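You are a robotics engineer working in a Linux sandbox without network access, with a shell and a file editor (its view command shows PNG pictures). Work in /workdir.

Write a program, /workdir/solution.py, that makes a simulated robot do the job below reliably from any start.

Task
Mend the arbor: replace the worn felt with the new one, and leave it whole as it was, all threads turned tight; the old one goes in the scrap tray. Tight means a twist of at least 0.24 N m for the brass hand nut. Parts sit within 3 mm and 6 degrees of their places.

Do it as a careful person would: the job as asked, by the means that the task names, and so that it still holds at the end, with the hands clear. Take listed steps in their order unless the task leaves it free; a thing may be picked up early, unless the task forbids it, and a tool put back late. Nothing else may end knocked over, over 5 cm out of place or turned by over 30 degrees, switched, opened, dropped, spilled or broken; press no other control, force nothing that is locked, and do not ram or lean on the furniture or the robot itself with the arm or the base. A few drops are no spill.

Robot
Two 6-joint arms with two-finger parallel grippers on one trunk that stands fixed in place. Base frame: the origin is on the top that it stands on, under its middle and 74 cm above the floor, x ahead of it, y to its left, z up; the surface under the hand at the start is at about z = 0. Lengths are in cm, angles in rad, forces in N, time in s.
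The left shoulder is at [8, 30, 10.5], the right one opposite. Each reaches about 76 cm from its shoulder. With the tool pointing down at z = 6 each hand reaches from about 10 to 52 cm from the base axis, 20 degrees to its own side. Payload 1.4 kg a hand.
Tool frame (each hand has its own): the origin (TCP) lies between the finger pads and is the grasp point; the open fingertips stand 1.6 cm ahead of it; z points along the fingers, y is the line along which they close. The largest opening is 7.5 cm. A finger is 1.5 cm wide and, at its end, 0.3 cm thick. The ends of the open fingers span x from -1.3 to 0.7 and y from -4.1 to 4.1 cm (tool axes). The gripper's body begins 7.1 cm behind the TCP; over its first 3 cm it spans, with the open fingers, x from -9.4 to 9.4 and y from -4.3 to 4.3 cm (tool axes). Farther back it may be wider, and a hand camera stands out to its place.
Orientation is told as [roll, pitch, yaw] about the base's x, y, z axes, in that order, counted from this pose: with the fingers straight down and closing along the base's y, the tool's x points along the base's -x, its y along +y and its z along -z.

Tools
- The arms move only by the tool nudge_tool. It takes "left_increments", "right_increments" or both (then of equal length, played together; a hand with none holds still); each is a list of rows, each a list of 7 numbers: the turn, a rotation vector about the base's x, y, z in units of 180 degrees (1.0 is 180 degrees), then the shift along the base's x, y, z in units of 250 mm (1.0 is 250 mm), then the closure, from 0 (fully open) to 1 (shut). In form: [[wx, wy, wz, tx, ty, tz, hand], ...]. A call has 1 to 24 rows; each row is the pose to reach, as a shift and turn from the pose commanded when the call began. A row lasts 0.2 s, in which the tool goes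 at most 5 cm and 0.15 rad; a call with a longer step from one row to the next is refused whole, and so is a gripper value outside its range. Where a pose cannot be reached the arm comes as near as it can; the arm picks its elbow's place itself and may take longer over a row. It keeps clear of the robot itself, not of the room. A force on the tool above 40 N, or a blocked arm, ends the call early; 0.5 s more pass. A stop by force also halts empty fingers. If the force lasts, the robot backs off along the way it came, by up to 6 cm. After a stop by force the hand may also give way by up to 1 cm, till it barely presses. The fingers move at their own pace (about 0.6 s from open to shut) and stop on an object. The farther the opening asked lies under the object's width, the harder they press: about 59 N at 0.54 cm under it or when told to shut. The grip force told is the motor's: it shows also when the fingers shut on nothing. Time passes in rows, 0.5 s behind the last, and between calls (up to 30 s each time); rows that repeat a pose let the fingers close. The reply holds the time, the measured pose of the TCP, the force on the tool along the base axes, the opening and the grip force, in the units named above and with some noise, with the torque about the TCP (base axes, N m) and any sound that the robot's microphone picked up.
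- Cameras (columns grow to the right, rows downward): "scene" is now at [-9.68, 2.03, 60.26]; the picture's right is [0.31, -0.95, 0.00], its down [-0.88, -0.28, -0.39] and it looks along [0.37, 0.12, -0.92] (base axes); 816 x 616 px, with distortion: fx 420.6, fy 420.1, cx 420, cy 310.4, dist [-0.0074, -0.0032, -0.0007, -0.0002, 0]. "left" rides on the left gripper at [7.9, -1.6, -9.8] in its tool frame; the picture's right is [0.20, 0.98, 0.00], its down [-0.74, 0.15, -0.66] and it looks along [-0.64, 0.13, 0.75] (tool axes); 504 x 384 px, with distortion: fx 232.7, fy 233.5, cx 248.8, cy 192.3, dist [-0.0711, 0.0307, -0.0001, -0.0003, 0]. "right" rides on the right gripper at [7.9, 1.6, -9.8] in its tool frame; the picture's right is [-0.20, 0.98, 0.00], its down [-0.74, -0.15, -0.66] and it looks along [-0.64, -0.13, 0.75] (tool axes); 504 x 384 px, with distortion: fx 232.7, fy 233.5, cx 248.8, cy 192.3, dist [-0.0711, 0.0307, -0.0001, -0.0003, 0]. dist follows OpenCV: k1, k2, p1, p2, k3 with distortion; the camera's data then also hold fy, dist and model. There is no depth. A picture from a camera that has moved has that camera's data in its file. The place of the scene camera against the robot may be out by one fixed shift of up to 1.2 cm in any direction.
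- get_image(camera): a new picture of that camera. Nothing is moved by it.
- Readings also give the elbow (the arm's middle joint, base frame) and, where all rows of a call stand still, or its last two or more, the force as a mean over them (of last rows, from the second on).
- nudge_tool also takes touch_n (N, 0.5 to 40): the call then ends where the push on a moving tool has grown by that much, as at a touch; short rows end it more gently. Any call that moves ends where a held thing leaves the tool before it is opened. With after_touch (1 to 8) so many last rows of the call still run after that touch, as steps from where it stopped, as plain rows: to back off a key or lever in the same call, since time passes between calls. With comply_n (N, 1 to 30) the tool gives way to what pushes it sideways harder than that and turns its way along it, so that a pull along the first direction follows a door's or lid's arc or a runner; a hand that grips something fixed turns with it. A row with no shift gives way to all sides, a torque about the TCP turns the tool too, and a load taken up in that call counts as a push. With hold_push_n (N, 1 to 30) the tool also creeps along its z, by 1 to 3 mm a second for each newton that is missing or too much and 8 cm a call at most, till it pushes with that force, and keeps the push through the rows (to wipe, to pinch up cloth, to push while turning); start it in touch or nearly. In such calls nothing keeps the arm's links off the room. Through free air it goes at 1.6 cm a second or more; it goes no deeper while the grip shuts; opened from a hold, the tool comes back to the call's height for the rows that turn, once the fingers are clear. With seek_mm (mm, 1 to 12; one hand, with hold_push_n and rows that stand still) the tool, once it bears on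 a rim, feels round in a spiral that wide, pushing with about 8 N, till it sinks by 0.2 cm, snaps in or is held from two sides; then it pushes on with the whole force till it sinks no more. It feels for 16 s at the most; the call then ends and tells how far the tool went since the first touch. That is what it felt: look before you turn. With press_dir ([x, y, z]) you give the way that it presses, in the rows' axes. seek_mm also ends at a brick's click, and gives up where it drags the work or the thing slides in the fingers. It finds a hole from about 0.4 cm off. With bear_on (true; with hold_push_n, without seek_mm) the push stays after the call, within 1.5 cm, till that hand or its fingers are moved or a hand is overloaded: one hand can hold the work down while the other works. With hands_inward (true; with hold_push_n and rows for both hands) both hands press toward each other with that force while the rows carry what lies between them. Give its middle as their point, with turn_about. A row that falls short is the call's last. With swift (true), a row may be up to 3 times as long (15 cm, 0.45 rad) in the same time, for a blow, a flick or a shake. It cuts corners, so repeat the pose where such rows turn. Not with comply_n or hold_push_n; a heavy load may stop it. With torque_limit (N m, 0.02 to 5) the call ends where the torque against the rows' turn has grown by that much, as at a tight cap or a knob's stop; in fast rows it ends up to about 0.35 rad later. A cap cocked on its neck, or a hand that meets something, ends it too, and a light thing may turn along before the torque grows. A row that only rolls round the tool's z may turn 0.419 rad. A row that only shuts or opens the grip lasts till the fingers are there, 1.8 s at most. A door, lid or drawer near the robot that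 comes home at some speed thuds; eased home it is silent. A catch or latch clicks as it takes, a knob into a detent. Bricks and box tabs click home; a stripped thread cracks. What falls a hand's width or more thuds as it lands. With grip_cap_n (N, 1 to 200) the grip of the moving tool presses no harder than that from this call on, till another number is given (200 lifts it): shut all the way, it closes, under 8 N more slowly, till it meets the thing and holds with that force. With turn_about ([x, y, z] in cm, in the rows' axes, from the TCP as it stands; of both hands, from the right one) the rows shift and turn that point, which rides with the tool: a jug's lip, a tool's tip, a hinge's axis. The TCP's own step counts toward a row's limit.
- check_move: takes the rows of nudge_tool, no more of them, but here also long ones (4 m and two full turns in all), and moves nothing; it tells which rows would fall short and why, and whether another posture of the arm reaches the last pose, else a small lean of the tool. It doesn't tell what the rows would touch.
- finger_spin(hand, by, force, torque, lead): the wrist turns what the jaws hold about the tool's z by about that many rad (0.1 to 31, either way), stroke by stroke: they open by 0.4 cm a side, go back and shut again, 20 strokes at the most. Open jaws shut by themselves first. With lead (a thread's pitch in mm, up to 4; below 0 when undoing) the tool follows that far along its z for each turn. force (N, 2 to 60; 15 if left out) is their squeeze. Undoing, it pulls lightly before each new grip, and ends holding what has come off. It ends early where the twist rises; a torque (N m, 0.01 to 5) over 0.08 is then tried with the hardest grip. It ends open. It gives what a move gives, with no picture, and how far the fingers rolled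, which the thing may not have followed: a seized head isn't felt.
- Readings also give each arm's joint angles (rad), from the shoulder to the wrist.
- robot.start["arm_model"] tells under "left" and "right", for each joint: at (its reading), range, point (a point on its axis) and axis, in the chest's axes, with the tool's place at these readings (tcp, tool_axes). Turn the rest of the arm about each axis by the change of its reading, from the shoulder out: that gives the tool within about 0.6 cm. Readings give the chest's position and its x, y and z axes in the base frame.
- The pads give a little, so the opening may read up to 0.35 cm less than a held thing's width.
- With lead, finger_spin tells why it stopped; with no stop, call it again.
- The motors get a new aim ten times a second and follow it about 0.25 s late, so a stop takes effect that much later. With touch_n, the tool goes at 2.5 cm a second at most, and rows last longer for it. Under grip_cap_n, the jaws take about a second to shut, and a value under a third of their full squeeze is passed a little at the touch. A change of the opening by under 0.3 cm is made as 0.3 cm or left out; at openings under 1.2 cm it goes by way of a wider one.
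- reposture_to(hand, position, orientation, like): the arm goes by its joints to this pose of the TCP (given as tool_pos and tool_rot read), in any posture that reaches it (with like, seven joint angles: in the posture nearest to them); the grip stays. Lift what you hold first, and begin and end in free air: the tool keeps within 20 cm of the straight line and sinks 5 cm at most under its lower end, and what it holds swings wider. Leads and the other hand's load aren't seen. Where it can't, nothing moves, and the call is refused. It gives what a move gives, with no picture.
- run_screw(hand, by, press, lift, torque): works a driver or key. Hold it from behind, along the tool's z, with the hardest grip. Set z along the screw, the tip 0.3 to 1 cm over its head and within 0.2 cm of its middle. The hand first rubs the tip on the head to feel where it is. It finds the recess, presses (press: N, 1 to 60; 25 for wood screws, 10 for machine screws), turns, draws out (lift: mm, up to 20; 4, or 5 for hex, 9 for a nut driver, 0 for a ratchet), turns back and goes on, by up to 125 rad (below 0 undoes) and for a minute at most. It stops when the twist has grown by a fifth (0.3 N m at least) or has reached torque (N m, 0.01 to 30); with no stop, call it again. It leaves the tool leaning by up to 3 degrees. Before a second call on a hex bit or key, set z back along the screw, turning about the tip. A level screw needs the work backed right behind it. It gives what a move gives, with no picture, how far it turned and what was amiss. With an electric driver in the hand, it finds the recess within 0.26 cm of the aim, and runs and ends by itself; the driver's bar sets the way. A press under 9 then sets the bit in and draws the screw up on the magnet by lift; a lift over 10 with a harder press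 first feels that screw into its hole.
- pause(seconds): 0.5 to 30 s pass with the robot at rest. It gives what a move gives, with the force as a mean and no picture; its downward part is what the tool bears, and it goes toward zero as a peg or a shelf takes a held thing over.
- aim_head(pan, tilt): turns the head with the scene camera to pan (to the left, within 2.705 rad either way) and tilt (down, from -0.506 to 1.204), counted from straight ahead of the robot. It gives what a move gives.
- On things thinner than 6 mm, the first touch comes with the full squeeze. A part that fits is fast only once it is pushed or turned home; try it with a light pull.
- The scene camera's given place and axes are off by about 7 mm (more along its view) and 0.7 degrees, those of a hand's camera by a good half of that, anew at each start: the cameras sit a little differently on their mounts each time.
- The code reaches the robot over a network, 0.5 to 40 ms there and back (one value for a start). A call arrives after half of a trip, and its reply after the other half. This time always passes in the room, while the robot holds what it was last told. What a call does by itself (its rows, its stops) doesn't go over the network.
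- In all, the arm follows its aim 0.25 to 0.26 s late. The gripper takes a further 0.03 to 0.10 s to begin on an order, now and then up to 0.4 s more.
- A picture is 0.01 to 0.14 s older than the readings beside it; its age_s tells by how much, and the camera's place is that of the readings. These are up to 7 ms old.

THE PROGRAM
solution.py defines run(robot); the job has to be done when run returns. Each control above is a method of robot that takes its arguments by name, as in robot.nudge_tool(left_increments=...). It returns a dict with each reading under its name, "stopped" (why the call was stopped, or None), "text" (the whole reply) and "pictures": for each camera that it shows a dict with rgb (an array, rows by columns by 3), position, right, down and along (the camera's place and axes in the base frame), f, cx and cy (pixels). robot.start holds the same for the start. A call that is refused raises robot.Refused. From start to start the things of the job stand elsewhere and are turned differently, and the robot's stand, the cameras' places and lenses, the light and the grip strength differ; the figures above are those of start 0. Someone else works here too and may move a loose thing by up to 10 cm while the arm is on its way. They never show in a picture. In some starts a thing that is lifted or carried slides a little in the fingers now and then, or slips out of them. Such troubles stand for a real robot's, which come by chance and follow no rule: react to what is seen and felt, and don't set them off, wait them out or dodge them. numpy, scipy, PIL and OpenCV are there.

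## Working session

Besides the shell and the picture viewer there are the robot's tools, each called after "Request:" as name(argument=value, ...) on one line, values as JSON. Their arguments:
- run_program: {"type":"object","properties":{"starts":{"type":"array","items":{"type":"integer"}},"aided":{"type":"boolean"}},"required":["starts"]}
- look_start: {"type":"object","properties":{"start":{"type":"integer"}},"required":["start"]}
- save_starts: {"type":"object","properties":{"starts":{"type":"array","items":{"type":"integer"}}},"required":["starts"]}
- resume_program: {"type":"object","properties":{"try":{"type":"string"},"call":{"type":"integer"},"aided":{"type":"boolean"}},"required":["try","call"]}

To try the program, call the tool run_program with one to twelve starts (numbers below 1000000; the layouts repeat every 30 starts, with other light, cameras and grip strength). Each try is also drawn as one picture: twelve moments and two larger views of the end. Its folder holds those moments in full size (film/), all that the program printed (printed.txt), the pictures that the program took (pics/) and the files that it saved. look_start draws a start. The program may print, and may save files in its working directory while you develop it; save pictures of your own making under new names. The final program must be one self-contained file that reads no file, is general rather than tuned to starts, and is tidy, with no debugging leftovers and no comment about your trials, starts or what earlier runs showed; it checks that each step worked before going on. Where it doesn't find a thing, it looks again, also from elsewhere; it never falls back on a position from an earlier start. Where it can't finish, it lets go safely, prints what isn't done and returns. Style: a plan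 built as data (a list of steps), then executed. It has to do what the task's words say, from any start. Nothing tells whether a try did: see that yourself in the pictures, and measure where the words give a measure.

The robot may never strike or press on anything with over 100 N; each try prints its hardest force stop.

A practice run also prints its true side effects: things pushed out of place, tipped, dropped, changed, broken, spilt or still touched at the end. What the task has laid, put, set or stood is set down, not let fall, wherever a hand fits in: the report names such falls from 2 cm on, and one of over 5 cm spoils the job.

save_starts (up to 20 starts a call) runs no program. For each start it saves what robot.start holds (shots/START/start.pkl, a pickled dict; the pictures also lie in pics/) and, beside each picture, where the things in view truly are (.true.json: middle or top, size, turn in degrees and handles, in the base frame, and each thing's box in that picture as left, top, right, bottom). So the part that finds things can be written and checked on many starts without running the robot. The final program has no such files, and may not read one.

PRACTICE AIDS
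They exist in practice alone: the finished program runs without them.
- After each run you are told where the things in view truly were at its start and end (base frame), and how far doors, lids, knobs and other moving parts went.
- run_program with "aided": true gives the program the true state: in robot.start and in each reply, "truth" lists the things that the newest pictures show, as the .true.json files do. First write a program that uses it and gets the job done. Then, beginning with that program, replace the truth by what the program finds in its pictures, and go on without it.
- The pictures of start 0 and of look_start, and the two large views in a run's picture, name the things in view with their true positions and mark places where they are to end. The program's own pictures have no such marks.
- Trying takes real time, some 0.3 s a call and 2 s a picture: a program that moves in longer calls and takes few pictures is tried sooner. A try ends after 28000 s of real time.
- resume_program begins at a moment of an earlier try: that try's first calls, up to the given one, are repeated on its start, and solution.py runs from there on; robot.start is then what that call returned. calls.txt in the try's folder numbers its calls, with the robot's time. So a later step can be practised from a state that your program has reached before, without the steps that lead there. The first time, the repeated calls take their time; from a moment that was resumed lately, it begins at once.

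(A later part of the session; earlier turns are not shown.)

```bash
cd /workdir; sed -n 1,310p src/50_job.py
```

```text
# ---------------------------------------------------------------- the job

GRIP_X = -0.15
SOFT_GRIP, FIRM_GRIP, HARDEST_GRIP = 8, 50, 200
HOVER = 16.8
REACH = 46.
PICKING_LEANS = np.array([0, -0.35, 0.35, -0.7, 0.7])
LEAN_LIMIT = 0.7
TOPPLE = 0.9  # a part that is let go with less tilt than this falls flat
STROKE = 3.2
THREAD_START = 13.05
SEAT_TOLERANCE = 0.33
ENTRY_OFFSETS = (0, 0), (0.17, 0), (-0.17, 0), (0, 0.17), (0, -0.17)
ENTRY_WAY = [np.array([radius * np.cos(0.9 * k), radius * np.sin(0.9 * k), -depth]) for k, (radius, depth) in
             enumerate(zip(np.interp(range(24), [3, 11, 18, 23], [0, 0.5, 0.5, 0]), np.interp(range(24), [-1, 3, 23], [0, 0.6, 0.95])))]
RUNNING_TORQUE = 0.2
# Torque (N m as read, with the wrist's friction), how far the hand bears down, how far it may turn.
TWISTS = (0.6, 0.16, 0.6), (0.68, 0., 0.1), (-0.42, 0., 0.08)


def grasp_of(part, depth=None, tilt=0.):
    """A part's top face in the tool frame, with the fingertips so far down its side."""
    square = Pose(np.array([GRIP_X, 0, FINGER_REACH - (depth or part.grip_depth)]), TOOL_DOWN)
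    return square.moved(0, tilt * SIDEWAYS, middle_of(part, square))


def nearness(stations, other):
    return 2 * np.exp(-(Router.apart(stations, other) / 2.5) ** 2)


class Job:
    """What is known of the bench, and the things that the hand can do there."""

    def __init__(self, robot):
        self.robot, self.hand = robot, Hand(robot)
        self.shoulder = self.hand.chain.points[0] * [1, 1, 0]
        self.arbor = self.tray = self.leaflet = None
        self.scene_shift = np.zeros(3)
        self.stack = {part: part.seat + part.height for part in (WORN_FELT, FLANGE, NUT)}
        self.loose, self.cluttered, self.tried = {}, [], []
        self.held = self.grasp = None

    # ------------------------------------------------------------ looking

    def overview(self):
        """A view from the head. The foot of its mast, which is the base frame's origin, shows how the camera's place is off."""
        view = View(self.robot.get_image(camera='scene')['pictures']['scene'])
        origin = upright([0, 0, 0])
        foot = view.fit(mast_outline, origin, spread(1.5, 0.002, height=0.5), view.slid(mast_outline, origin, 22)[0])
        if foot.support > 0.55:
            self.scene_shift = foot.pose.p * [-1, -1, 0]
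        view.pose = view.pose.moved(self.scene_shift)
        view.mat = view.commonest_tint(grid((0, 28), (-20, 28), 0.7))
        return view

    def cover_known(self, view):
        """Leave out what the leaflet, the arbor and the held part hide."""
        view.cover(view.in_field(self.leaflet(leaflet_face())))
        view.cover(self.arbor(np.vstack([circle(0, 0, z, COLLAR_RADIUS, 12)[:, :3] for z in (2, NEW_FELT.seat)])))
        for part, top in self.stack.items():
            cover_part(view, part, self.arbor @ upright(top * UP))
        return self.cover_held(view)

    def cover_held(self, view):
        if self.held:
            cover_part(view, self.held, self.hand.tool @ self.grasp)
        return view

    def overviews(self):
        """Views from the head, turned one way after another."""
        yield self.overview()
        pan, tilt = self.robot.start['head pan, tilt']
        for turn, lift in ((-0.35, 0), (0.35, 0), (0, 0.2), (0, 0)):
            self.robot.aim_head(pan=pan + turn, tilt=tilt - lift)
            yield self.overview()

    def survey(self):
        for view in self.overviews():
            found = [find(view, looks, BENCH) for looks in (arbor_looks(self.stack), TRAY_LOOKS, LEAFLET_LOOKS)]
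            if all(found):
                self.arbor, self.tray, self.leaflet = found
                self.spot(NEW_FELT, self.cover_known(view), BENCH)
                return
        raise Trouble('the arbor, the tray or the leaflet is not in sight')

    def free_places(self):
        """Places on the mat, and how far each is from the nearest thing, the bench's edge or the end of the arm's reach."""
        places = grid(*BENCH, 1.)
        room = [distance(solid, places) for solid in self.solids()] + [apart(places, place) for place in self.cluttered]
        room = np.min([*room, places[:, 0] - BENCH[0][0], REACH - apart(places, self.shoulder)], 0)
        return places[room > 3], room[room > 3]

    def spot(self, part, view, area, **options):
        """Note how a loose part lies, if it shows in this area."""
        taken = [middle_of(other, pose) for other, pose in self.loose.items() if other is not part]
        found = find_part(view, part, area, taken, self.solids(part), **options)
        if found:
            self.loose[part] = found
        return bool(found)

    def spot_tray(self, view, area):
        found = find(view, TRAY_LOOKS, area)
        if found:
            self.tray = found
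        return bool(found)

    def views(self):
        """Views of the bench from one place after another."""
        yield self.hand.look()
        yield self.overview()
        for place in (self.hand.tool.p, self.arbor.p, (self.arbor.p + self.shoulder) / 2 + [6, 3, 0], self.tray.p):
            for roll in (0, 1.5, -1.5):
                if any(self.try_travel([*place[:2], height, roll]) for height in (HOVER, 13, 10)):
                    yield self.hand.look()
            yield self.overview()
        yield from self.overviews()

    def locate(self, part):
        """Look for a part, unless it is known where it is."""
        if part is self.held or part in self.stack or part in self.loose:
            return
        if apart(self.hand.tool.p, self.arbor.p) < 3 and self.on_spindle(part):
            return
        if not (any(self.spot(part, self.cover_known(view), BENCH) for view in self.views()) or self.on_spindle(part)):
            raise Trouble(f'the {part.name} is nowhere to be seen')

    def on_spindle(self, part):
        """Look whether a part has come to rest on the spindle."""
        self.travel([*self.arbor.p[:2], HOVER + 0.3, 0])
        return bool(self.gauge(part, np.arange(part.seat, SPINDLE_TOP + 0.3, 0.3) + part.height))

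    def confirm(self, part, view):
        """Make sure that a loose part lies where it should; if not, it counts as lost."""
        known = self.loose.pop(part)
        if not self.spot(part, view, around(middle_of(part, known), 2.5)):
            raise Trouble(f'the {part.name} is not where it should be')
        axis = self.loose[part].R[:, 2]
        if abs(axis[2]) < 0.5 and axis @ known.R[:, 2] < 0:  # on edge its two faces are hard to tell apart
            self.loose[part] = turned_over(part, self.loose[part])

    def check_bench(self, view, place, without=None):
        """Make sure that no loose part has been moved to near this place."""
        for part, known in list(self.loose.items()):
            if part not in (WORN_FELT, without) and self.spot(part, view, around(place, 9), attitudes=[FLAT]):
                if apart(self.loose[part].p, known.p) > 2:
                    raise Trouble(f'the {part.name} has been moved')
                self.loose[part] = known

    def calibrate(self):
        """Learn where the camera sits on the hand, and how the arm's readings are off, from above the arbor."""
        hand = self.hand
        hand.open()
        self.travel([*(self.arbor.p + 4 * unit(self.shoulder - self.arbor.p))[:2], HOVER, 0])
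        fit = fit_camera_mount(hand.picture(), hand.told_mount, hand.gap)
        if fit.support < 0.6:
            raise Trouble('the fingers do not show clearly')
        hand.mount = fit.pose
        view = hand.look()
        hand.mat = view.mat = view.commonest_tint(self.free_places()[0])
        plate = arbor_looks(self.stack)._replace(yaws=[heading(self.arbor.R[:, 0])])
        fits = [fit_arbor_afresh(view, self.stack, guess) for guess, _ in likely_places(view, plate, around(self.arbor.p, 5))]
        fit = max(fits, key=lambda fit: fit.support, default=None)
        if fit is None or fit.support < 0.6:
            raise Trouble('the hand does not see the arbor')
        hand.learn(self.arbor @ fit.pose.inverse @ hand.tool)
        for roll in (1.4, -1.4):
            self.travel([*self.arbor.p[:2], HOVER, roll])
            self.sight_arbor(hand.look(), SPINDLE_TOP + 1)

    def sight_arbor(self, view, below=NEW_FELT.seat + 0.1):
        """The arbor's pose as the hand sees it from where it is, by its edges below this height."""
        hand, outline = self.hand, arbor_outline(self.stack, high=below)
        start = self.cover_held(view).slid(outline, self.arbor, 5)[0]
        fit = view.fit(outline, self.arbor, spread(0.15, 0.006), start, hand.tool.p)
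        if fit.support < 0.55:
            raise Trouble('the arbor does not look as it should')
        true_tool = self.arbor @ fit.pose.inverse @ hand.tool
        if not self.held:
            hand.learn(true_tool)
        return hand.tool @ true_tool.inverse @ self.arbor

    def gauge(self, part, tops):
        """See how high the topmost part sits on the spindle, near one of these heights. Returns the arbor's pose, or None."""
        view = self.hand.look()
        arbor = self.sight_arbor(view)
        view, rim = view.from_pose(self.hand.tool @ self.hand.mount), circle(0, 0, -RIM_BEVEL, part.radius, 64)
        fits = [view.fit(lambda eye: rim, arbor @ upright(top * UP), spread(0.05, 0.01, height=0.3), reaches=(5, 4, 3, 2, 2)) for top in tops]
        fit = max(fits, key=lambda fit: fit.support)
        if fit.support < 0.48:
            return None
        self.stack[part] = arbor.inverse(fit.pose.p)[2]
        return arbor

    def regauge(self, part):
        """The same for a part that should be there; if it is not, it counts as lost."""
        arbor = self.gauge(part, self.stack[part] + np.array([0, -0.3, 0.3]))
        if not arbor:
            del self.stack[part]
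            raise Trouble(f'the {part.name} does not show in its place on the spindle')
        return arbor

    def check_grasp(self):
        """See how the held part lies in the fingers; returns the view."""
        hand, part = self.hand, self.held
        if hand.gap < 1.6 * part.radius:
            raise Slip(f'the {part.name} is no longer in the fingers')
        view = hand.look()
        local = View(view.picture, hand.mount)
        cover_hand(local, upright([0, 0, 0]), hand.gap)
        outline = part_outline(part, min(1, (hand.gap + 0.15) / (2 * part.radius)) if part.soft else 1)

        def fit_near(guess, radius, tilt):
            return local.fit(outline, guess, [0.4, 0.02, 0.3, 0.003, tilt, 0.003], local.slid(outline, guess, radius)[0])
        fit = fit_near(self.grasp, 6, 0.08)
        if fit.support < 0.65:
            guesses = [self.grasp.moved([0, 0, sag], [0, tilt, 0]) for sag in (0, 0.5) for tilt in (-0.3, -0.15, 0, 0.15, 0.3)]
            fit = max(fit, *(fit_near(guess, 20, 0.08) for guess in guesses), key=lambda fit: fit.support)
        if fit.support < 0.45:
            raise Askew(f'the {part.name} lies askew in the fingers')
        if np.linalg.norm(self.grasp.way_to(fit.pose)[1]) < 0.05:
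            fit = fit_near(Pose(fit.pose.p, self.grasp.R), 2, 0.003)
        self.grasp = fit.pose
        return view

    # ------------------------------------------------------------ getting about

    @property
    def roll(self):
        return self.router().station(self.hand.tool)[3]

    @property
    def slant(self):
        return tilt_in(np.eye(3), self.grasp.R[:, 2])

    def solids(self, without=None):
        x, y, z = TRAY
        board = self.leaflet.moved(0, LEAFLET_LEAN * self.leaflet.R[:, 1])
        solids = [box(self.arbor, [0, 0, BOLT_TOP / 2], [*PLATE[:2], BOLT_TOP / 2]), Solid(upright(self.shoulder), *ARM_FOOT),
                  box(board, [0.3, 0, 0], [1.1, LEAFLET_HALF_WIDTH + 0.3, LEAFLET_LENGTH]),
                  box(board, [8, 0, 0], [8, LEAFLET_STRUT_HALF_WIDTH, LEAFLET_LENGTH]), BEYOND_BENCH]
        for side in (-1, 1):
            solids += [box(self.tray, [side * x, 0, z / 2], [0.4, y, z / 2]), box(self.tray, [0, side * y, z / 2], [x, 0.4, z / 2])]
        solids += [post([0, 0], *step) for step in MAST[1:]] + [post(self.shoulder, *step) for step in SHOULDER]
        solids += [post(self.arbor.p, *step) for step in ((3, 2.6), (NEW_FELT.seat, COLLAR_RADIUS), (SPINDLE_TOP, 1.5))]
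        solids += [post(self.arbor.p, top, part.radius) for part, top in self.stack.items()]
        return solids + [post(middle_of(part, pose), rims_of(part, pose)[:, 2].max(), part.radius)
                         for part, pose in self.loose.items() if part is not without]

    def router(self, gap=None, without=None):
        shape = hand_shape(self.hand.gap if gap is None else gap)
        if self.held:
            shape = np.vstack([shape, rims_of(self.held, self.grasp, (0.5, 1))])
        return Router(self.hand, shape, self.solids(without))

    def try_travel(self, station):
        way = self.router().route(np.r_[station, 0.])
        if way:
            self.hand.go(*way, pace=3.2)
        return bool(way)

    def travel(self, station):
        if not self.try_travel(station):
            raise Trouble('there is no clear way')

    def come_above(self, stations, router, merit):
        """Go to above the best of these low stations to which the hand can come straight down; returns its number."""
        above = stations.copy()
        above[:, 2] = np.maximum(TRAVEL_HEIGHTS[0], stations[:, 2] + 4.2)
        room = np.min([router.clearance(stations + share * (above - stations)) for share in np.linspace(0, 1, 4)], 0)
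        usable = (room > 0.1) & (router.points(stations)[..., 2].min(1) > -0.1) & router.reachable(stations) & router.reachable(above)
        merit = np.where(usable, merit + np.minimum(room, 2.5) + 2 * np.minimum(room, 0.6) - 0.3 * np.abs(stations[:, 3]), -np.inf)
        for _ in range(min(12, usable.sum())):
            best = merit.argmax()
            way = self.router().route(above[best])
            if way and self.hand.can_follow(way + router.poses(stations[[best]])):
                self.hand.go(*way, pace=3.2)
                return best
            merit -= nearness(stations, stations[best])
            merit[best] = -np.inf
        raise OutOfReach('the hand cannot get down there')

    def tool_for(self, place, lever, axes):
        """The tool pose that puts this point of the tool frame at the place, with these axes as far as the wrist allows."""
        axes = self.hand.nearest(Pose(place - axes @ lever, axes)).R
        return Pose(place - axes @ lever, axes)

    def on_axis(self, arbor, underside, part, grasp, roll):
        """The tool pose that has a grasped part upright on the arbor's axis, with its underside at this height."""
        axes = pointing_down(self.hand.chain.bearing(self.arbor.p) + roll)
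        axes = rotation(np.cross(axes @ grasp.R[:, 2], UP)) @ axes
        return arbor @ self.arbor.inverse @ self.tool_for(self.arbor(underside * UP), grasp(-part.height * UP), axes)

    def steer(self, aim, tolerance, tries=4):
        """Look and move until the tool is where aim() wants it."""
        for _ in range(tries):
            goal = aim()
            shift, turn = self.hand.tool.way_to(goal)
            if np.linalg.norm(shift * [1, 1, 0.6]) < tolerance and np.linalg.norm(turn[:2]) < 0.015:
                break
            self.hand.go(goal, pace=1., dither=True)
            if self.hand.force[2] > 12:
                raise Trouble('the hand has met something')
        return goal

    def rise_to(self, height, pace=1.):
        if self.hand.tool.p[2] < height - 0.3:
            self.hand.rise(height - self.hand.tool.p[2], pace=pace)
```

```bash
cd /workdir; sed -n 311,600p src/50_job.py; cat src/60_plan.py
```

```text
    # ------------------------------------------------------------ taking and laying down

    def grip(self, part, depth=None, axis=UP, force=None):
        self.hand.shut(force or (SOFT_GRIP if part.soft else FIRM_GRIP))
        if not 0.8 < self.hand.gap / (2 * part.radius) < 1.04:
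            raise Trouble(f'the fingers did not close on the {part.name}')
        self.held, self.grasp = part, grasp_of(part, depth, tilt_in(self.hand.tool.R, axis))

    def let_go(self):
        self.hand.open(2 * self.held.radius + 1.3)
        self.held = self.grasp = None

    def fetch(self, part):
        self.locate(part)
        if part in self.loose:
            self.pick_up(part)
        elif part in self.stack:
            self.unscrew() if part is NUT else self.take_off(part)
        if abs(self.slant) > 0.17:
            raise Askew(f'the {part.name} lies slanted in the fingers')

    def lift_off(self):
        del self.stack[self.held]
        self.rise_to(HOVER, 0.8)
        self.check_grasp()

    def take_off(self, part):
        hand, grasp = self.hand, grasp_of(part)
        hand.open()
        self.travel([*self.arbor.p[:2], HOVER, 0])
        self.steer(lambda: self.on_axis(self.sight_arbor(hand.look()), self.stack[part] - part.height, part, grasp, 0), 0.1)
        self.grip(part)
        self.lift_off()

    def come_to_pick(self, part):
        """Go to above a loose part, turned so that the fingers can close across it; returns the station and the depth."""
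        router, lying = self.router(without=part), self.loose[part]
        rolls, leans, depths = np.array(list(product(np.linspace(-ROLL_LIMIT, ROLL_LIMIT, 39), PICKING_LEANS, {part.grip_depth, 0.8}))).T
        stations = np.c_[np.tile(middle_of(part, lying), (len(rolls), 1)), rolls, leans]
        axes = router.axes(stations)
        stations[:, :3] -= np.einsum('nij,nj->ni', axes, [middle_of(part, grasp_of(part, depth)) for depth in depths])
        skew, slant = np.abs(axes[:, :, 1] @ lying.R[:, 2]), np.abs(tilt_in(axes, lying.R[:, 2]))
        facing = np.abs(axes @ unit(self.hand.mount.p) @ lying.R[:, 2])
        merit = depths - 5 * np.abs(leans) - 8 * np.maximum(0, slant - LEAN_LIMIT - TOPPLE) - 8 * skew + 5 * np.minimum(facing, 0.5)
        merit -= sum(nearness(stations, other) for other in self.tried)
        square = np.flatnonzero(skew < 0.3)
        best = square[self.come_above(stations[square], router, merit[square])]
        self.tried.append(stations[best])
        return stations[best], depths[best]

    def pick_up(self, part):
        hand = self.hand
        hand.open(2 * part.radius + 1.7)
        station, depth = self.come_to_pick(part)
        axes, height, seeming = self.router().axes(station[None])[0], hand.tool.p[2], self.loose[part].R[:, 2]

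        def aim(above):
            view = self.cover_known(hand.look())
            self.check_bench(view, station, part)
            self.confirm(part, view)
            if seeming @ self.loose[part].R[:, 2] < 0.92:
                raise Trouble(f'the {part.name} lies otherwise than it seemed')
            return self.tool_for(middle_of(part, self.loose[part]) + above * UP, middle_of(part, grasp_of(part, depth)), axes)
        clear = rims_of(part, self.loose[part])[:, 2].max() + FINGER_REACH + 0.5 - station[2]
        hand.go(self.steer(lambda: aim(clear), 0.15).moved(-clear * UP), pace=0.6)
        hand.go(aim(0), pace=0.6)
        self.grip(part, depth, self.loose[part].R[:, 2])
        del self.loose[part]
        self.rise_to(height)
        self.check_grasp()

    def come_over(self, places, floor, merit=0.):
        """Carry the held part to above the best of these places, as upright as can be; returns that place."""
        lean = np.clip(-self.slant, -LEAN_LIMIT, LEAN_LIMIT)
        height = floor - (rims_of(self.held, self.grasp) @ pointing_down(0., lean).T)[:, 2].min()
        rolls = np.linspace(-1.6, 1.6, 9)
        stations = np.array([[*place[:2], height, roll, lean] for place in places for roll in rolls])
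        best = self.come_above(stations, self.router(OPENING), np.repeat(merit + np.zeros(len(places)), len(rolls)))
        return np.array([*stations[best, :2], floor])

    def set_down(self, place):
        hand, part, height = self.hand, self.held, self.hand.tool.p[2]
        axes = pointing_down(heading(-hand.tool.R[:, 0]), np.clip(-self.slant, -LEAN_LIMIT, LEAN_LIMIT))
        goal = self.tool_for(place, middle_of(part, self.grasp), axes)
        goal = goal.moved((place[2] - rims_of(part, goal @ self.grasp)[:, 2].min()) * UP)
        hand.go(goal.moved(UP), pace=1.5)
        hand.go(goal.moved(-0.15 * UP), pace=0.3)
        self.loose[part] = goal @ self.grasp
        self.let_go()
        self.rise_to(height, 1.5)
        self.confirm(part, self.cover_known(hand.look()))

    def bare_place(self):
        """Carry the held part to above a bare and roomy place on the mat; returns that place."""
        patch = np.vstack([circle(0, 0, 0, radius, 8 * radius)[:, :3] for radius in (1, 2, 3)])
        for _ in range(4):
            places, room = self.free_places()
            merit = np.minimum(room, 7) - 0.3 * apart(places, self.arbor.p)
            best = np.argsort(-merit)[:120:3]
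            place = self.come_over(places[best], 0., merit[best])
            view = self.cover_known(self.check_grasp())
            if Patches(view, MAT).share((place + patch)[None])[0] > 0.8:
                return place
            self.check_bench(view, place)
            self.cluttered.append(place)
        raise Trouble('there is no bare place on the mat')

    def lay_aside(self, part):
        self.fetch(part)
        self.set_down(self.bare_place())

    def in_tray(self, part):
        return part in self.loose and np.all(np.abs(self.tray.inverse(self.loose[part].p)[:2]) < TRAY[:2] - part.radius / 2)

    def scrap(self, part):
        try:
            self.fetch(part)
        except OutOfReach:
            if self.in_tray(part):
                return
            raise
        place = self.come_over([self.tray.p], TRAY_FLOOR)
        if not self.spot_tray(self.cover_known(self.check_grasp()), around(place, 2.5)):
            any(self.spot_tray(self.cover_known(view), BENCH) for view in self.views())
            raise Trouble('the tray is not where it was')
        self.set_down(self.tray(TRAY_FLOOR * UP))

    # ------------------------------------------------------------ the spindle

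    def aim_over_spindle(self, underside, roll):
        arbor = self.sight_arbor(self.check_grasp())
        return self.on_axis(arbor, underside, self.held, self.grasp, roll)

    def enter_spindle(self, roll):
        """Bring the held part's hole onto the spindle's end, circling with a light push as it comes down."""
        hand = self.hand
        self.travel([*self.arbor.p[:2], HOVER + 0.3, roll])
        for offset in ENTRY_OFFSETS:
            self.steer(lambda: self.aim_over_spindle(SPINDLE_TOP + 0.35, roll) @ upright([*offset, 0]), 0.08, 5)
            start = hand.tool
            hand.go(*(start.moved(way) for way in ENTRY_WAY))
            if hand.tool.way_to(self.aim_over_spindle(SPINDLE_TOP - 0.18, roll))[0][2] > 0:
                return
            hand.rise(1., pace=0.4)
        raise Askew(f'the {self.held.name} does not go onto the spindle')

    def is_seated(self, part):
        return part in self.stack and abs(self.stack[part] - part.height - part.seat) < SEAT_TOLERANCE

    def slip_on(self, part):
        self.fetch(part)
        self.enter_spindle(0)
        self.hand.go(self.on_axis(self.arbor, part.seat - 0.1, part, self.grasp, 0), pace=0.4)
        self.let_go()
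        self.stack[part] = part.seat + part.height
        self.rise_to(self.stack[part] + 3.5, 1.5)
        self.regauge(part)
        if not self.is_seated(part):
            raise Trouble(f'the {part.name} is not on its seat')
        self.stack[part] = part.seat + part.height
        self.rise_to(HOVER, 1.5)

    # ------------------------------------------------------------ the thread

    def turn_nut(self, angle, sink=0., step=0.14, **options):
        """Turn the held nut about its axis, following the thread. Returns why it stopped early."""
        start = self.hand.tool
        hub = start(self.grasp.p)
        poses = [start.moved((share * angle * THREAD_PITCH / (2 * np.pi) - sink) * UP, share * angle * UP, hub)
                 for share in np.linspace(0, 1, 1 + int(np.ceil(abs(angle) / step)))[1:]]
        stopped = self.hand.follow(poses, **options)
        turned = wrap(start.way_to(self.hand.tool)[1][2] - angle / 2) + angle / 2
        self.stack[NUT] = max(NUT.seat + NUT.height, self.stack[NUT] + turned * THREAD_PITCH / (2 * np.pi))
        return stopped

    def regrip_nut(self, roll, force=FIRM_GRIP):
        hand, grasp = self.hand, grasp_of(NUT)
        if self.held:
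            self.let_go()
        if apart(hand.tool.p, self.arbor.p) < 0.6 and hand.tool.p[2] < self.stack[NUT] + FINGER_REACH:
            rolls = np.linspace(self.roll, roll, 2 + int(abs(roll - self.roll) / 0.143))[1:]
            hand.go(*(self.on_axis(self.arbor, self.stack[NUT] - NUT.height, NUT, grasp, between) for between in rolls))
        else:
            hand.open()
            self.travel([*self.arbor.p[:2], HOVER + 0.3, roll])
        for _ in range(3):
            arbor = self.regauge(NUT)
            goal = self.on_axis(arbor, self.stack[NUT] - NUT.height, NUT, grasp, roll)
            miss = np.linalg.norm(goal.p - hand.tool.p)
            if miss > 0.12:
                hand.go(goal, pace=1.)
            if miss < 0.5:
                break
        self.grip(NUT, force=force)

    def nut_comes_off(self):
        """Pull lightly; the hand goes back if the nut stays."""
        hand, start = self.hand, self.hand.tool
        hand.rise(0.6, pace=0.2)
        if hand.tool.p[2] - start.p[2] > 0.35:
            return True
        hand.rise(-0.6, pace=0.3)
        return False

    def unscrew(self):
        for _ in range(24):
            self.regrip_nut(-STROKE / 2)
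            self.turn_nut(STROKE)
            if self.stack[NUT] - NUT.height > THREAD_START - 0.15 and self.nut_comes_off():
                return self.lift_off()
        raise Trouble('the nut does not come off')

    def screw_on(self, part):
        self.locate(part)
        if part not in self.stack:
            self.fetch(part)
            self.enter_spindle(STROKE / 2)
            self.stack[part] = THREAD_START + part.height
            self.turn_nut(-STROKE)
            if self.nut_comes_off():
                self.lift_off()
                raise Trouble('the thread has not taken')
        for _ in range(24):
            self.regrip_nut(STROKE / 2)
            last = self.is_seated(part)
            if self.turn_nut(-STROKE, 0.1, 0.05 if last else 0.14, torque_limit=RUNNING_TORQUE) and last:
                return
        raise Trouble('the nut does not run down to its seat')

    def twist_nut(self, roll, torque, sink, play):
        """Take the nut anew and turn it by small steps until it bears this torque (below 0: undoing).

        Returns whether it did so within the play, and the roll at which the fingers then lay.
        """
        hand, sense = self.hand, np.sign(torque)
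        self.regrip_nut(roll, HARDEST_GRIP)
        start = self.roll
        if sink:
            hand.rise(-sink)
        for _ in range(40):
            if hand.moment[2] / torque > 1 or abs(self.roll - start) > play:
                break
            self.turn_nut(-sense * (0.04 if sink and hand.moment[2] < RUNNING_TORQUE else 0.02))
        stood, roll = hand.moment[2] / torque > 1, self.roll
        self.let_go()
        return stood, roll

    def tighten(self, part):
        """Draw the nut up while bearing down on the felt, then prove it both ways with no load."""
        if not self.is_seated(part):
            self.screw_on(part)
        roll, passed = 1.2, 0
        for _ in range(20):
            stood, roll = self.twist_nut(roll if roll > -1 else 1.2, *TWISTS[passed])
            passed = passed + 1 if stood else 0
            if passed == len(TWISTS):
                return
        raise Trouble('the nut does not get tight')

    # ------------------------------------------------------------ ending and mending

    def withdraw(self):
        self.hand.open()
        self.rise_to(HOVER + 0.5)

    def recover(self, trouble):
        """Come back to a state from which a step can be tried again."""
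        hand, part = self.hand, self.held
        if part and (part in self.stack or hand.gap < 1.6 * part.radius or isinstance(trouble, Slip)):
            self.let_go()
        if not self.held:
            hand.open()
        if self.arbor:
            self.rise_to(HOVER + 0.3 if apart(hand.tool.p, self.arbor.p) < 3 else TRAVEL_HEIGHTS[0])
        if self.held and isinstance(trouble, Askew):
            self.set_down(self.bare_place())

    def give_up(self):
        """Lay down what the hand holds, and take the hand away from it."""
        for _ in range(3):
            with suppress(Trouble, self.robot.Refused):
                return self.recover(Askew())


# ---------------------------------------------------------------- the plan

PLAN = [
    ('find the things on the bench', Job.survey),
    ('calibrate the hand over the arbor', Job.calibrate),
    ('unscrew the nut and lay it aside', Job.lay_aside, NUT),
    ('take off the flange and lay it aside', Job.lay_aside, FLANGE),
    ('put the worn felt in the scrap tray', Job.scrap, WORN_FELT),
    ('put the new felt on the spindle', Job.slip_on, NEW_FELT),
    ('put the flange back', Job.slip_on, FLANGE),
    ('screw the nut down', Job.screw_on, NUT),
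    ('tighten the nut', Job.tighten, NUT),
    ('take the hand away', Job.withdraw),
]
ATTEMPTS = 12


def carry_out(job, name, action, *parts):
    """Try a step until it has worked; returns whether it has."""
    trouble = None
    for _ in range(ATTEMPTS):
        try:
            if trouble:
                job.recover(trouble)
            action(job, *parts)
            return True
        except (Trouble, job.robot.Refused) as error:
            trouble = error
            print(f'{name}: {error}')
    return False


def run(robot):
    job = Job(robot)
    for done, step in enumerate(PLAN):
        if not carry_out(job, *step):
            job.give_up()
            print('Not done:', '; '.join(name for name, *_ in PLAN[done:]))
            return
    print('The arbor is mended.')
```

```bash
cd /workdir; cat dev/wrap.py; cat dev/edit.py; cat dev/resume.sh; cat runs/042_start20/trace.txt | head -80
```

```text
# ======== development wrapper
import pickle, time, traceback, sys
np.set_printoptions(precision=2, suppress=True, linewidth=200)
LOG, TRACE, TRUTH = [], [], {}
RESUME = None
UNDO = False
DROPS, DROP_RATE = 0, 0.025
def say(*a):
    TRACE.append(' '.join(str(x) for x in a))
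class Logged:
    def __init__(s, robot):
        s.robot, s.start, s.Refused = robot, robot.start, robot.Refused
        s.old = pickle.load(open(RESUME[0], 'rb'))[:RESUME[1] + 1] if RESUME else []
        if s.old: s.start = s.old[0][2]
        LOG.append(('start', {}, s.start))
    def maybe_drop(s, kw):
        job, rows = JOBS[0] if JOBS else None, kw['left_increments']
        if 'rng' not in vars(s): s.rng, s.drops = np.random.default_rng(), 0
        if job and job.held and job.held not in job.stack and s.drops < DROPS and rows[-1][6] == 1 and len(rows) > 1 and job.hand.tool.p[2] > 2:
            hits = np.flatnonzero(s.rng.random(len(rows)) < DROP_RATE * (0.3 if np.linalg.norm(rows[-1][3:6]) < 0.08 else 1))
            if len(hits):
                k = hits[0]; s.drops += 1
                new = [list(r) for r in rows[:k + 3]]
                for r in new[k:]: r[6] = max(0, 1 - (job.hand.gap + 1.2) / 7.5)
                r = s.robot.nudge_tool(left_increments=new)
                r = s.robot.pause(seconds=1.); r['text'] += '\nDROPPED: the held thing left the tool'; r['stopped'] = 'left the tool'
                return r
        return s.robot.nudge_tool(**kw)
    def __getattr__(s, name):
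        def call(**kw):
            if len(LOG) < len(s.old):
                assert s.old[len(LOG)][0] == name, (len(LOG), name, s.old[len(LOG)][0]); r = s.old[len(LOG)][2]
            else: r = s.maybe_drop(kw) if name == 'nudge_tool' else getattr(s.robot, name)(**kw)
            LOG.append((name, kw, r))
            for t in r.get('truth', []): TRUTH[t['name']] = t
            if name == 'nudge_tool':
                rows = kw['left_increments']; e = np.array(rows[-1])
                extra = [l for l in r['text'].split('\n') if not l.startswith(('right', 'left_', 'chest', 'head', 't:', 'left joints'))]
                say(' ' * DEPTH[0], '#%d' % (len(LOG) - 1), 't%.0f' % r['t'], 'n%d' % len(rows), 'd', e[3:6] * 25, 'w%.2f' % (e[2] * np.pi), '->', np.array(r['left_tool_pos']), 'yaw%.3f' % r['left_tool_rot'][2], 'F', r['left_force'], 'Mz', r['left_moment'][2], 'gap', r['left_finger_gap'], *extra)
            elif name == 'get_image':
                tr = [(t['name'][:5], t['centre'], t['tilt']) for t in r.get('truth', []) if t['name'] in ('brass hand nut', 'steel flange', 'worn felt', 'new felt')]
                if tr != LAST[0]: say(' ' * DEPTH[0], '#%d' % (len(LOG) - 1), 'pic', kw['camera'], [t for t in tr if t not in LAST[0]])
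                else: say(' ' * DEPTH[0], '#%d' % (len(LOG) - 1), 'pic', kw['camera'])
                LAST[0] = tr
            elif name == 'check_move' and 'short' in r['text']: say(' ' * DEPTH[0], 'check', r['text'][:130])
            return r
        return call
DEPTH, LAST, FITS = [0], [[]], []
def brief(x):
    if isinstance(x, Part): return x.name
    if isinstance(x, Pose): return '%s tilt%s' % (x.p, np.degrees(x.R[:2, 2]).round(1))
    if isinstance(x, (tuple, list)) and len(x) < 5: return '(' + ','.join(brief(y) for y in x) + ')'
    if isinstance(x, np.ndarray): return str(x) if x.size < 7 else 'array'
    if isinstance(x, float): return '%.2f' % x
    return str(x) if isinstance(x, (int, str, bool, np.bool_, type(None))) else '.'
def traced(cls, name, quiet):
    f = getattr(cls, name)
    def g(self, *a, **k):
        if not quiet: say(' ' * DEPTH[0] + name, *map(brief, a))
        DEPTH[0] += 1; n = len(FITS)
        try: r = f(self, *a, **k)
        except Trouble as e:
            if not getattr(e, 'said', 0): say(' ' * DEPTH[0], 'TROUBLE in', name, e, FITS[n:][-3:]); e.said = 1
            raise
        finally: DEPTH[0] -= 1
        if name == 'check_grasp': say(' ' * DEPTH[0] + ' grasp', brief(self.grasp), FITS[n:][-3:])
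        elif name == 'sight_arbor': say(' ' * DEPTH[0] + ' arbor', brief(self.arbor.inverse @ r), FITS[n:][-3:], 'tool', self.hand.tool.p)
        elif name == 'gauge': say(' ' * DEPTH[0] + ' gauge %.2f' % self.stack.get(a[0], -1), max(FITS[n + 1:]), 'of', len(FITS) - n - 1)
        elif r is not None and name != 'steer': say(' ' * DEPTH[0] + name, '=', brief(r))
        return r
    setattr(cls, name, g)
for _n, _f in list(vars(Job).items()):
    if type(_f).__name__ == 'function' and _n not in ('__init__', 'solids', 'router', 'tool_for', 'on_axis', 'cover_known', 'overviews', 'spot_tray', 'confirm', 'in_tray', 'is_seated', 'regauge', 'locate', 'bare_place', 'overview', 'aim_over_spindle', 'cover_held', 'views', 'try_travel', 'rise_to', 'spot', 'check_bench', 'free_places', 'fetch'):
        traced(Job, _n, _n in ('check_grasp', 'sight_arbor', 'steer', 'gauge', 'let_go', 'grip'))
JOBS = []
_init = Job.__init__
def _noted_init(self, r): _init(self, r); JOBS.append(self)
Job.__init__ = _noted_init
_fit = View.fit
def _logged_fit(self, outline, *a, **k):
    r = _fit(self, outline, *a, **k); FITS.append((round(r.support, 2), r.count)); SHOWN.append((len(LOG) - 1, self, outline, r)) if KEEP else None
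    return r
View.fit = _logged_fit; SHOWN, KEEP = [], False
_find_part = find_part
def find_part(*a, **k):
    n = len(FITS); r = _find_part(*a, **k)
    if len(FITS) > n and (r or not k): say(' ' * DEPTH[0] + ' find', a[1].name, r and '%s axis%s' % (middle_of(a[1], r), r.R[:, 2]), sorted(FITS[n:])[::-1][:3], len(FITS) - n)
    return r
_run = run
def run(robot):
    t = time.time()
    try:
        _run(Logged(robot))
        if UNDO and JOBS[0].is_seated(NUT) and NEW_FELT in JOBS[0].stack:
            job = JOBS[0]; say('UNDO TEST'); job.robot.pause(seconds=5); job.regrip_nut(job.roll, HARDEST_GRIP); ms = []; fz = []
            for _ in range(14):
                job.turn_nut(0.02); ms.append(job.hand.moment[2]); fz.append(job.hand.force[2])
                if len(ms) > 3 and ms[-1] > min(ms) + 0.15: break
            print('undo', min(ms), ms[-1], len(ms), 'Fz %.0f' % np.mean(fz[:4]), 'nut', TRUTH.get('brass hand nut', {}).get('yaw'), 'twists', sum(l.lstrip().startswith('twist_nut =') for l in TRACE)); job.let_go(); job.withdraw()
    except Exception: say(traceback.format_exc()); print(traceback.format_exc()[-200:])
    finally:
        if not KEEP:
            pickle.dump(LOG, open('log.pkl', 'wb')); open('trace.txt', 'w').write('\n'.join(TRACE) + '\n')
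        print('calls', len(LOG), 'real', round(time.time() - t), 'cpu', round(time.process_time()), 'troubles', [l.strip()[:90] for l in TRACE if 'TROUBLE' in l][:6])
import re
s=None; path=None
def edit(p):
    global s,path
    save(); path='/workdir/'+p; s=open(path).read()
def save():
    if path: open(path,'w').write(s)
def sub(a,b):
    global s
    assert s.count(a)==1,(a,s.count(a))
    s=s.replace(a,b)
def method(name,new):
    global s
    m=re.search(r'    def %s\(.*?(?=\n    def |\n    @|\n    # ---|\n\n\S|\Z)'%name,s,re.S)
    assert m,name
    tail='\n' if s[m.end()-1]=='\n' else ''
    s=s[:m.start()]+new.strip('\n')+tail+s[m.end():]
#!/bin/bash
# resume.sh RUN CALL : make the built solution replay that run's log up to the call
cd /workdir; d=$(ls -d runs/$1* | tail -1)
sed -i "s#^RESUME = None#RESUME = ('/workdir/$d/log.pkl', $2)#" solution.py; grep -n "^$2 " $d/calls.txt; tail -1 $d/calls.txt
 #1 pic scene [('new f', [9.9, 10.1, 1.3], 0), ('steel', [19.0, 7.0, 11.5], 0), ('brass', [19.0, 7.0, 12.9], 0), ('worn ', [19.0, 7.0, 9.7], 0)]
 find new felt [9.89 9.91 1.65] axis[-0. -0.  1.] [(0.9, 125), (0.87, 125), (0.32, 122)] 3
 #2 t3 n1 d [0. 0. 0.] w0.00 -> [30.52 29.71 13.45] yaw0.000 F [1.0, -0.3, -0.9] Mz 0.03 gap 7.5
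travel (16.84,10.05,16.80,0)
  #3 t7 n14 d [-13.68 -19.66   3.35] w-1.07 -> [16.82 10.19 16.7 ] yaw-1.072 F [-1.3, 3.6, -1.6] Mz 0.04 gap 7.5
 #4 pic left
 #5 pic left
travel (18.75,6.54,16.80,1.40)
  #6 t12 n16 d [ 2.37 -2.74  0.53] w1.41 -> [19.37  7.19 17.37] yaw0.344 F [2.5, -1.7, 2.2] Mz -0.04 gap 7.5
 #7 pic left
 arbor [-0.04  0.05 -0.07] tilt[ 0.  -0.1] [(0.84, 389)] tool [18.84  6.31 17.04]
travel (18.75,6.54,16.80,-1.40)
  #8 t17 n24 d [ 7.44  5.84 -1.24] w-2.23 -> [26.75 13.01 16.22] yaw-1.772 F [0.9, -0.6, -0.3] Mz 0.04 gap 7.5
  #9 t20 n7 d [-7.37 -5.58  0.75] w-0.57 -> [19.09  7.64 16.7 ] yaw-2.459 F [-1.1, 4.1, -3.1] Mz -0.08 gap 7.5
 #10 pic left
 arbor [-0.03 -0.07  0.09] tilt[-0.   0.1] [(0.89, 387)] tool [18.52  6.56 16.59]
unscrew
 regrip_nut -1.60
   #11 t20 n1 d [0. 0. 0.] w0.00 -> [19.12  7.6  16.75] yaw-2.458 F [-0.4, 1.8, -0.5] Mz 0.0 gap 7.5
  travel (18.75,6.54,17.10,-1.60)
    #12 t22 n2 d [ 0.21 -0.17  0.45] w-0.20 -> [19.42  7.42 17.16] yaw-2.648 F [-2.2, 3.1, -2.5] Mz 0.04 gap 7.5
    #13 pic left
    arbor [-0.02 -0.02  0.01] tilt[0.  0.1] [(0.94, 144)] tool [18.86  6.35 17.05]
   gauge 13.92 (0.98, 64) of 3
   #14 t23 n3 d [ 0.01  0.24 -2.97] w-0.01 -> [19.41  7.63 14.18] yaw-2.660 F [1.9, -1.7, 2.5] Mz -0.02 gap 7.5
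    #15 pic left
    arbor [-0.03 -0.11  0.02] tilt[-0.   0.1] [(0.91, 146)] tool [18.85  6.58 14.02]
   gauge 13.94 (0.95, 64) of 3
    #16 t24 n1 d [0. 0. 0.] w0.00 -> [19.46  7.65 14.18] yaw-2.660 F [-0.1, -0.9, -0.3] Mz 0.01 gap 3.52
 turn_nut 3.20
   #17 t30 n23 d [-0.38 -0.13  0.35] w-3.08 -> [19.17  7.36 14.33] yaw0.534 F [3.1, -5.9, 0.9] Mz -0.1 gap 3.52
 regrip_nut -1.60
    #18 t31 n1 d [0. 0. 0.] w0.00 -> [19.13  7.34 14.3 ] yaw0.531 F [0.4, 0.5, -0.1] Mz 0.0 gap 4.91
   #19 t36 n23 d [ 0.33  0.11 -0.  ] w3.10 -> [19.46  7.61 14.59] yaw-2.644 F [-1.5, 3.3, -3.0] Mz 0.06 gap 4.91
    #20 pic left [('brass', [19.0, 7.0, 13.0], 0)]
    arbor [-0.08 -0.07  0.03] tilt[0. 0.] [(0.93, 146)] tool [18.91  6.55 14.47]
   gauge 14.05 (0.97, 64) of 3
   #21 t37 n1 d [-0.11 -0.   -0.24] w-0.01 -> [19.39  7.63 14.36] yaw-2.648 F [0.7, 0.1, 0.5] Mz -0.01 gap 4.91
    #22 t38 n1 d [0. 0. 0.] w0.00 -> [19.41  7.62 14.34] yaw-2.655 F [0.4, -0.2, -1.0] Mz 0.0 gap 3.49
 turn_nut 3.20
   #23 t43 n23 d [-0.37 -0.12  0.35] w-3.08 -> [19.11  7.35 14.5 ] yaw0.539 F [3.1, -3.2, 0.4] Mz -0.06 gap 3.49
 regrip_nut -1.60
    #24 t44 n1 d [0. 0. 0.] w0.00 -> [18.99  7.46 14.62] yaw0.544 F [0.9, -2.2, 1.4] Mz 0.03 gap 5.0
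   #25 t50 n23 d [ 0.45 -0.03 -0.2 ] w3.08 -> [19.48  7.36 14.5 ] yaw-2.653 F [-0.3, 3.6, -0.7] Mz 0.07 gap 5.0
    #26 pic left [('brass', [19.0, 7.0, 13.1], 0)]
    arbor [-0.05 -0.05  0.05] tilt[-0.  0.] [(0.92, 146)] tool [18.96  6.34 14.38]
   gauge 14.12 (0.92, 64) of 3
   #27 t50 n1 d [-0.15  0.22 -0.06] w-0.00 -> [19.32  7.63 14.48] yaw-2.653 F [1.2, -1.2, 0.6] Mz 0.0 gap 5.0
    #28 t52 n1 d [0. 0. 0.] w0.00 -> [19.38  7.61 14.48] yaw-2.656 F [0.5, -0.2, 0.7] Mz -0.05 gap 3.47
 turn_nut 3.20
   #29 t57 n23 d [-0.36 -0.12  0.35] w-3.08 -> [19.15  7.42 14.6 ] yaw0.530 F [1.5, -3.4, 0.3] Mz -0.06 gap 3.47
 regrip_nut -1.60
    #30 t58 n1 d [0. 0. 0.] w0.00 -> [19.13  7.42 14.68] yaw0.534 F [0.2, -1.4, -0.3] Mz -0.02 gap 4.96
   #31 t63 n23 d [ 0.3   0.01 -0.18] w3.09 -> [19.27  7.57 14.68] yaw-2.639 F [1.1, -2.4, 0.9] Mz 0.05 gap 4.96
    #32 pic left [('brass', [19.0, 7.0, 13.2], 0)]
    arbor [-0.05 -0.08  0.02] tilt[0.  0.1] [(0.95, 146)] tool [18.76  6.54 14.52]
   gauge 14.23 (0.97, 64) of 3
   #33 t64 n1 d [ 0.08  0.01 -0.11] w-0.02 -> [19.29  7.62 14.54] yaw-2.658 F [1.1, -2.7, 2.2] Mz 0.06 gap 4.96
    #34 t65 n1 d [0. 0. 0.] w0.00 -> [19.26  7.59 14.52] yaw-2.669 F [-0.4, -0.5, 0.3] Mz 0.01 gap 3.43
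 turn_nut 3.20
   #35 t70 n23 d [-0.35 -0.11  0.35] w-3.08 -> [19.26  7.45 14.7 ] yaw0.532 F [4.1, -7.4, 2.8] Mz -0.11 gap 3.43
 regrip_nut -1.60
    #36 t71 n1 d [0. 0. 0.] w0.00 -> [19.25  7.44 14.68] yaw0.534 F [-0.1, -0.5, -0.4] Mz 0.02 gap 4.93
   #37 t76 n23 d [ 0.17 -0.02 -0.07] w3.09 -> [19.26  7.47 14.84] yaw-2.646 F [0.5, -0.9, 0.7] Mz 0.03 gap 4.93
    #38 pic left [('brass', [19.0, 7.0, 13.3], 0)]
    arbor [-0.07 -0.07  0.01] tilt[0.  0.1] [(0.9, 146)] tool [18.74  6.45 14.71]
   gauge 14.35 (0.98, 64) of 3
   #39 t77 n1 d [ 0.07  0.11 -0.2 ] w-0.01 -> [19.28  7.6  14.59] yaw-2.662 F [0.3, -4.5, 2.5] Mz 0.04 gap 4.93
    #40 t78 n1 d [0. 0. 0.] w0.00 -> [19.27  7.55 14.6 ] yaw-2.663 F [0.4, -1.3, 1.0] Mz -0.03 gap 3.43
 turn_nut 3.20
   #41 t84 n23 d [-0.35 -0.11  0.35] w-3.08 -> [19.25  7.45 14.74] yaw0.538 F [4.1, -3.6, 2.9] Mz -0.1 gap 3.42
 regrip_nut -1.60
    #42 t84 n1 d [0. 0. 0.] w0.00 -> [18.96  7.52 14.95] yaw0.536 F [3.2, -3.1, 3.8] Mz -0.03 gap 4.91
   #43 t90 n23 d [ 0.45 -0.11 -0.22] w3.09 -> [19.33  7.41 14.79] yaw-2.648 F [-2.3, 3.7, -2.9] Mz 0.08 gap 4.91
    #44 pic left [('brass', [19.0, 7.0, 13.4], 0)]
    arbor [-0.01 -0.08  0.01] tilt[-0.   0.1] [(0.92, 146)] tool [18.84  6.37 14.62]
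   gauge 14.40 (0.94, 64) of 3
   #45 t90 n1 d [ 0.02  0.18 -0.05] w-0.01 -> [19.33  7.54 14.77] yaw-2.662 F [0.2, -0.6, 1.0] Mz 0.02 gap 4.91
    #46 t92 n1 d [0. 0. 0.] w0.00 -> [19.28  7.56 14.76] yaw-2.663 F [-0.7, 0.0, 0.2] Mz 0.05 gap 3.47
 turn_nut 3.20
```

```bash
cd /workdir; grep -n -B22 -A22 "TROUBLE.*flange" runs/042_start20/trace.txt | cut -c1-220 | head -70; grep -n "steel" runs/042_start20/trace.txt | grep pic | cut -c1-200
```

```text
390-  grasp [-0.18 -0.01 -0.44] tilt[ 1.2 -0.2] [(0.91, 85), (0.91, 85)]
391-  arbor [ 0.05  0.06 -0.01] tilt[-0.  -0.1] [(0.87, 155)] tool [18.7   6.79 14.85]
392- #224 t371 n12 d [ 0.   -0.13 -4.48] w0.00 -> [19.14  7.59 10.86] yaw-1.055 F [-0.4, -1.6, -1.8] Mz 0.02 gap 5.68
393-  #225 t372 n1 d [0. 0. 0.] w0.00 -> [19.05  7.57 10.75] yaw-1.055 F [0.2, -1.9, -0.1] Mz -0.01 gap 7.07
394- #226 t373 n3 d [-0.02  0.04  3.97] w0.00 -> [19.03  7.76 14.59] yaw-1.056 F [0.3, 0.9, -2.2] Mz -0.04 gap 7.07
395-  #227 pic left [('new f', [19.0, 7.0, 9.7], 0)]
396-  arbor [-0.03  0.09 -0.01] tilt[ 0.1 -0.1] [(0.84, 145)] tool [18.58  6.89 14.27]
397- gauge 10.97 (0.97, 64) of 3
398- #228 t374 n2 d [-0.02  0.03  2.5 ] w0.00 -> [19.08  7.74 17.07] yaw-1.059 F [-0.6, 2.0, -3.3] Mz -0.04 gap 7.07
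399-pick_up steel flange
400-  #229 t375 n1 d [0. 0. 0.] w0.00 -> [19.07  7.81 17.22] yaw-1.056 F [1.3, 0.4, 1.0] Mz -0.02 gap 5.88
401- come_to_pick steel flange
402-  come_above array . array
403-    #231 t380 n18 d [ 3.47 19.53 -9.36] w1.29 -> [22.64 27.35  7.96] yaw0.234 F [1.4, -1.2, 1.2] Mz 0.06 gap 5.88
404-  come_above = .
405- come_to_pick = ([22.57 26.79  1.85  0.41  0.  ],0.85)
406-   #232 pic left
407-   find brass hand nut [18.71 19.28  1.22] axis[ 0. -0.  1.] [(0.84, 93), (0.46, 138)] 2
408-   find steel flange [22.66 26.99  0.59] axis[0. 0. 1.] [(0.87, 84)] 1
409-   #233 t384 n15 d [-0.08  0.16 -4.37] w-0.00 -> [22.42 27.4   3.67] yaw0.227 F [0.7, -0.2, 0.5] Mz 0.03 gap 5.88
410-   #234 pic left [('steel', [27.6, 20.5, 0.6], 0)]
411-   find brass hand nut [18.66 19.24  1.22] axis[ 0.   -0.01  1.  ] [(0.84, 101), (0.54, 145)] 2
412:   TROUBLE in steer the steel flange is not where it should be [(0.87, 84), (0.84, 101), (0.54, 145)]
413-recover .
414-  #235 t385 n1 d [0. 0. 0.] w0.00 -> [22.41 27.4   3.67] yaw0.228 F [-0.3, 0.4, 0.2] Mz 0.01 gap 7.48
415-  #236 t387 n5 d [-0.05  0.    4.2 ] w0.00 -> [22.31 27.36  7.7 ] yaw0.229 F [0.4, -0.2, -1.9] Mz 0.03 gap 7.48
416- #237 pic left
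417- find steel flange [27.09 20.25  0.6 ] axis[ 0.01 -0.    1.  ] [(0.88, 72), (0.44, 18), (0.33, 30)] 3
418-pick_up steel flange
419-  #238 t388 n1 d [0. 0. 0.] w0.00 -> [22.38 27.32  7.77] yaw0.232 F [0.4, 0.3, 0.6] Mz 0.01 gap 5.88
420- come_to_pick steel flange
421-  come_above array . array
422-    #240 t394 n21 d [ 4.93 -6.22 -0.14] w-2.57 -> [27.51 21.19  7.66] yaw-2.344 F [0.7, -0.7, 0.7] Mz 0.07 gap 5.88
423-  come_above = .
424- come_to_pick = ([27.2  20.36  1.86 -1.93  0.  ],0.85)
425-   #241 pic left
426-   find steel flange [27.61 20.03  0.59] axis[-0. -0.  1.] [(1.0, 84)] 1
427-   #242 t398 n15 d [ 0.32 -0.09 -4.29] w0.00 -> [27.69 21.06  3.39] yaw-2.342 F [0.4, 0.5, 1.0] Mz -0.01 gap 5.88
428-   #243 pic left
429-   find steel flange [27.55 19.91  0.59] axis[ 0. -0.  1.] [(0.98, 84), (0.2, 74)] 2
430-  #244 t399 n3 d [ 0.12 -0.11 -1.42] w0.00 -> [27.86 20.97  2.05] yaw-2.339 F [-1.8, 0.5, 0.9] Mz -0.04 gap 5.88
431-  #245 pic left
432-  find steel flange [27.58 19.92  0.59] axis[ 0. -0.  1.] [(0.94, 84), (0.21, 68)] 2
433-  #246 t400 n1 d [-0.04 -0.02 -0.12] w-0.00 -> [27.8  20.94  1.97] yaw-2.341 F [-0.1, 0.2, 0.6] Mz 0.0 gap 5.88
434-   #247 t401 n1 d [0. 0. 0.] w0.00 -> [27.84 20.93  1.93] yaw-2.342 F [0.3, -0.8, 1.4] Mz -0.01 gap 4.01
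1: #1 pic scene [('new f', [9.9, 10.1, 1.3], 0), ('steel', [19.0, 7.0, 11.5], 0), ('brass', [19.0, 7.0, 12.9], 0), ('worn ', [19.0, 7.0, 9.7], 0)]
295:    #170 pic left [('steel', [19.0, 6.8, 15.3], 1)]
302:  #173 pic left [('steel', [22.8, 27.7, 6.7], 1)]
309:  #178 pic left [('steel', [22.9, 27.5, 0.6], 0)]
399:pick_up steel flange
401: come_to_pick steel flange
410:   #234 pic left [('steel', [27.6, 20.5, 0.6], 0)]
418:pick_up steel flange
420: come_to_pick steel flange
436:   #249 pic left [('steel', [27.3, 20.6, 5.8], 1)]
441:    #251 pic left [('steel', [19.5, 6.5, 15.7], 1)]
445:    #253 pic left [('steel', [18.7, 7.1, 14.4], 1)]
449:    #255 pic left [('steel', [18.9, 7.0, 14.4], 1)]
453:   #257 pic left [('steel', [19.0, 7.1, 13.5], 1)]
459:  #261 pic left [('steel', [19.0, 7.0, 11.5], 0)]
628:   #361 pic left [('steel', [19.0, 7.0, 11.4], 0), ('brass', [19.0, 7.0, 12.9], 0)]
```

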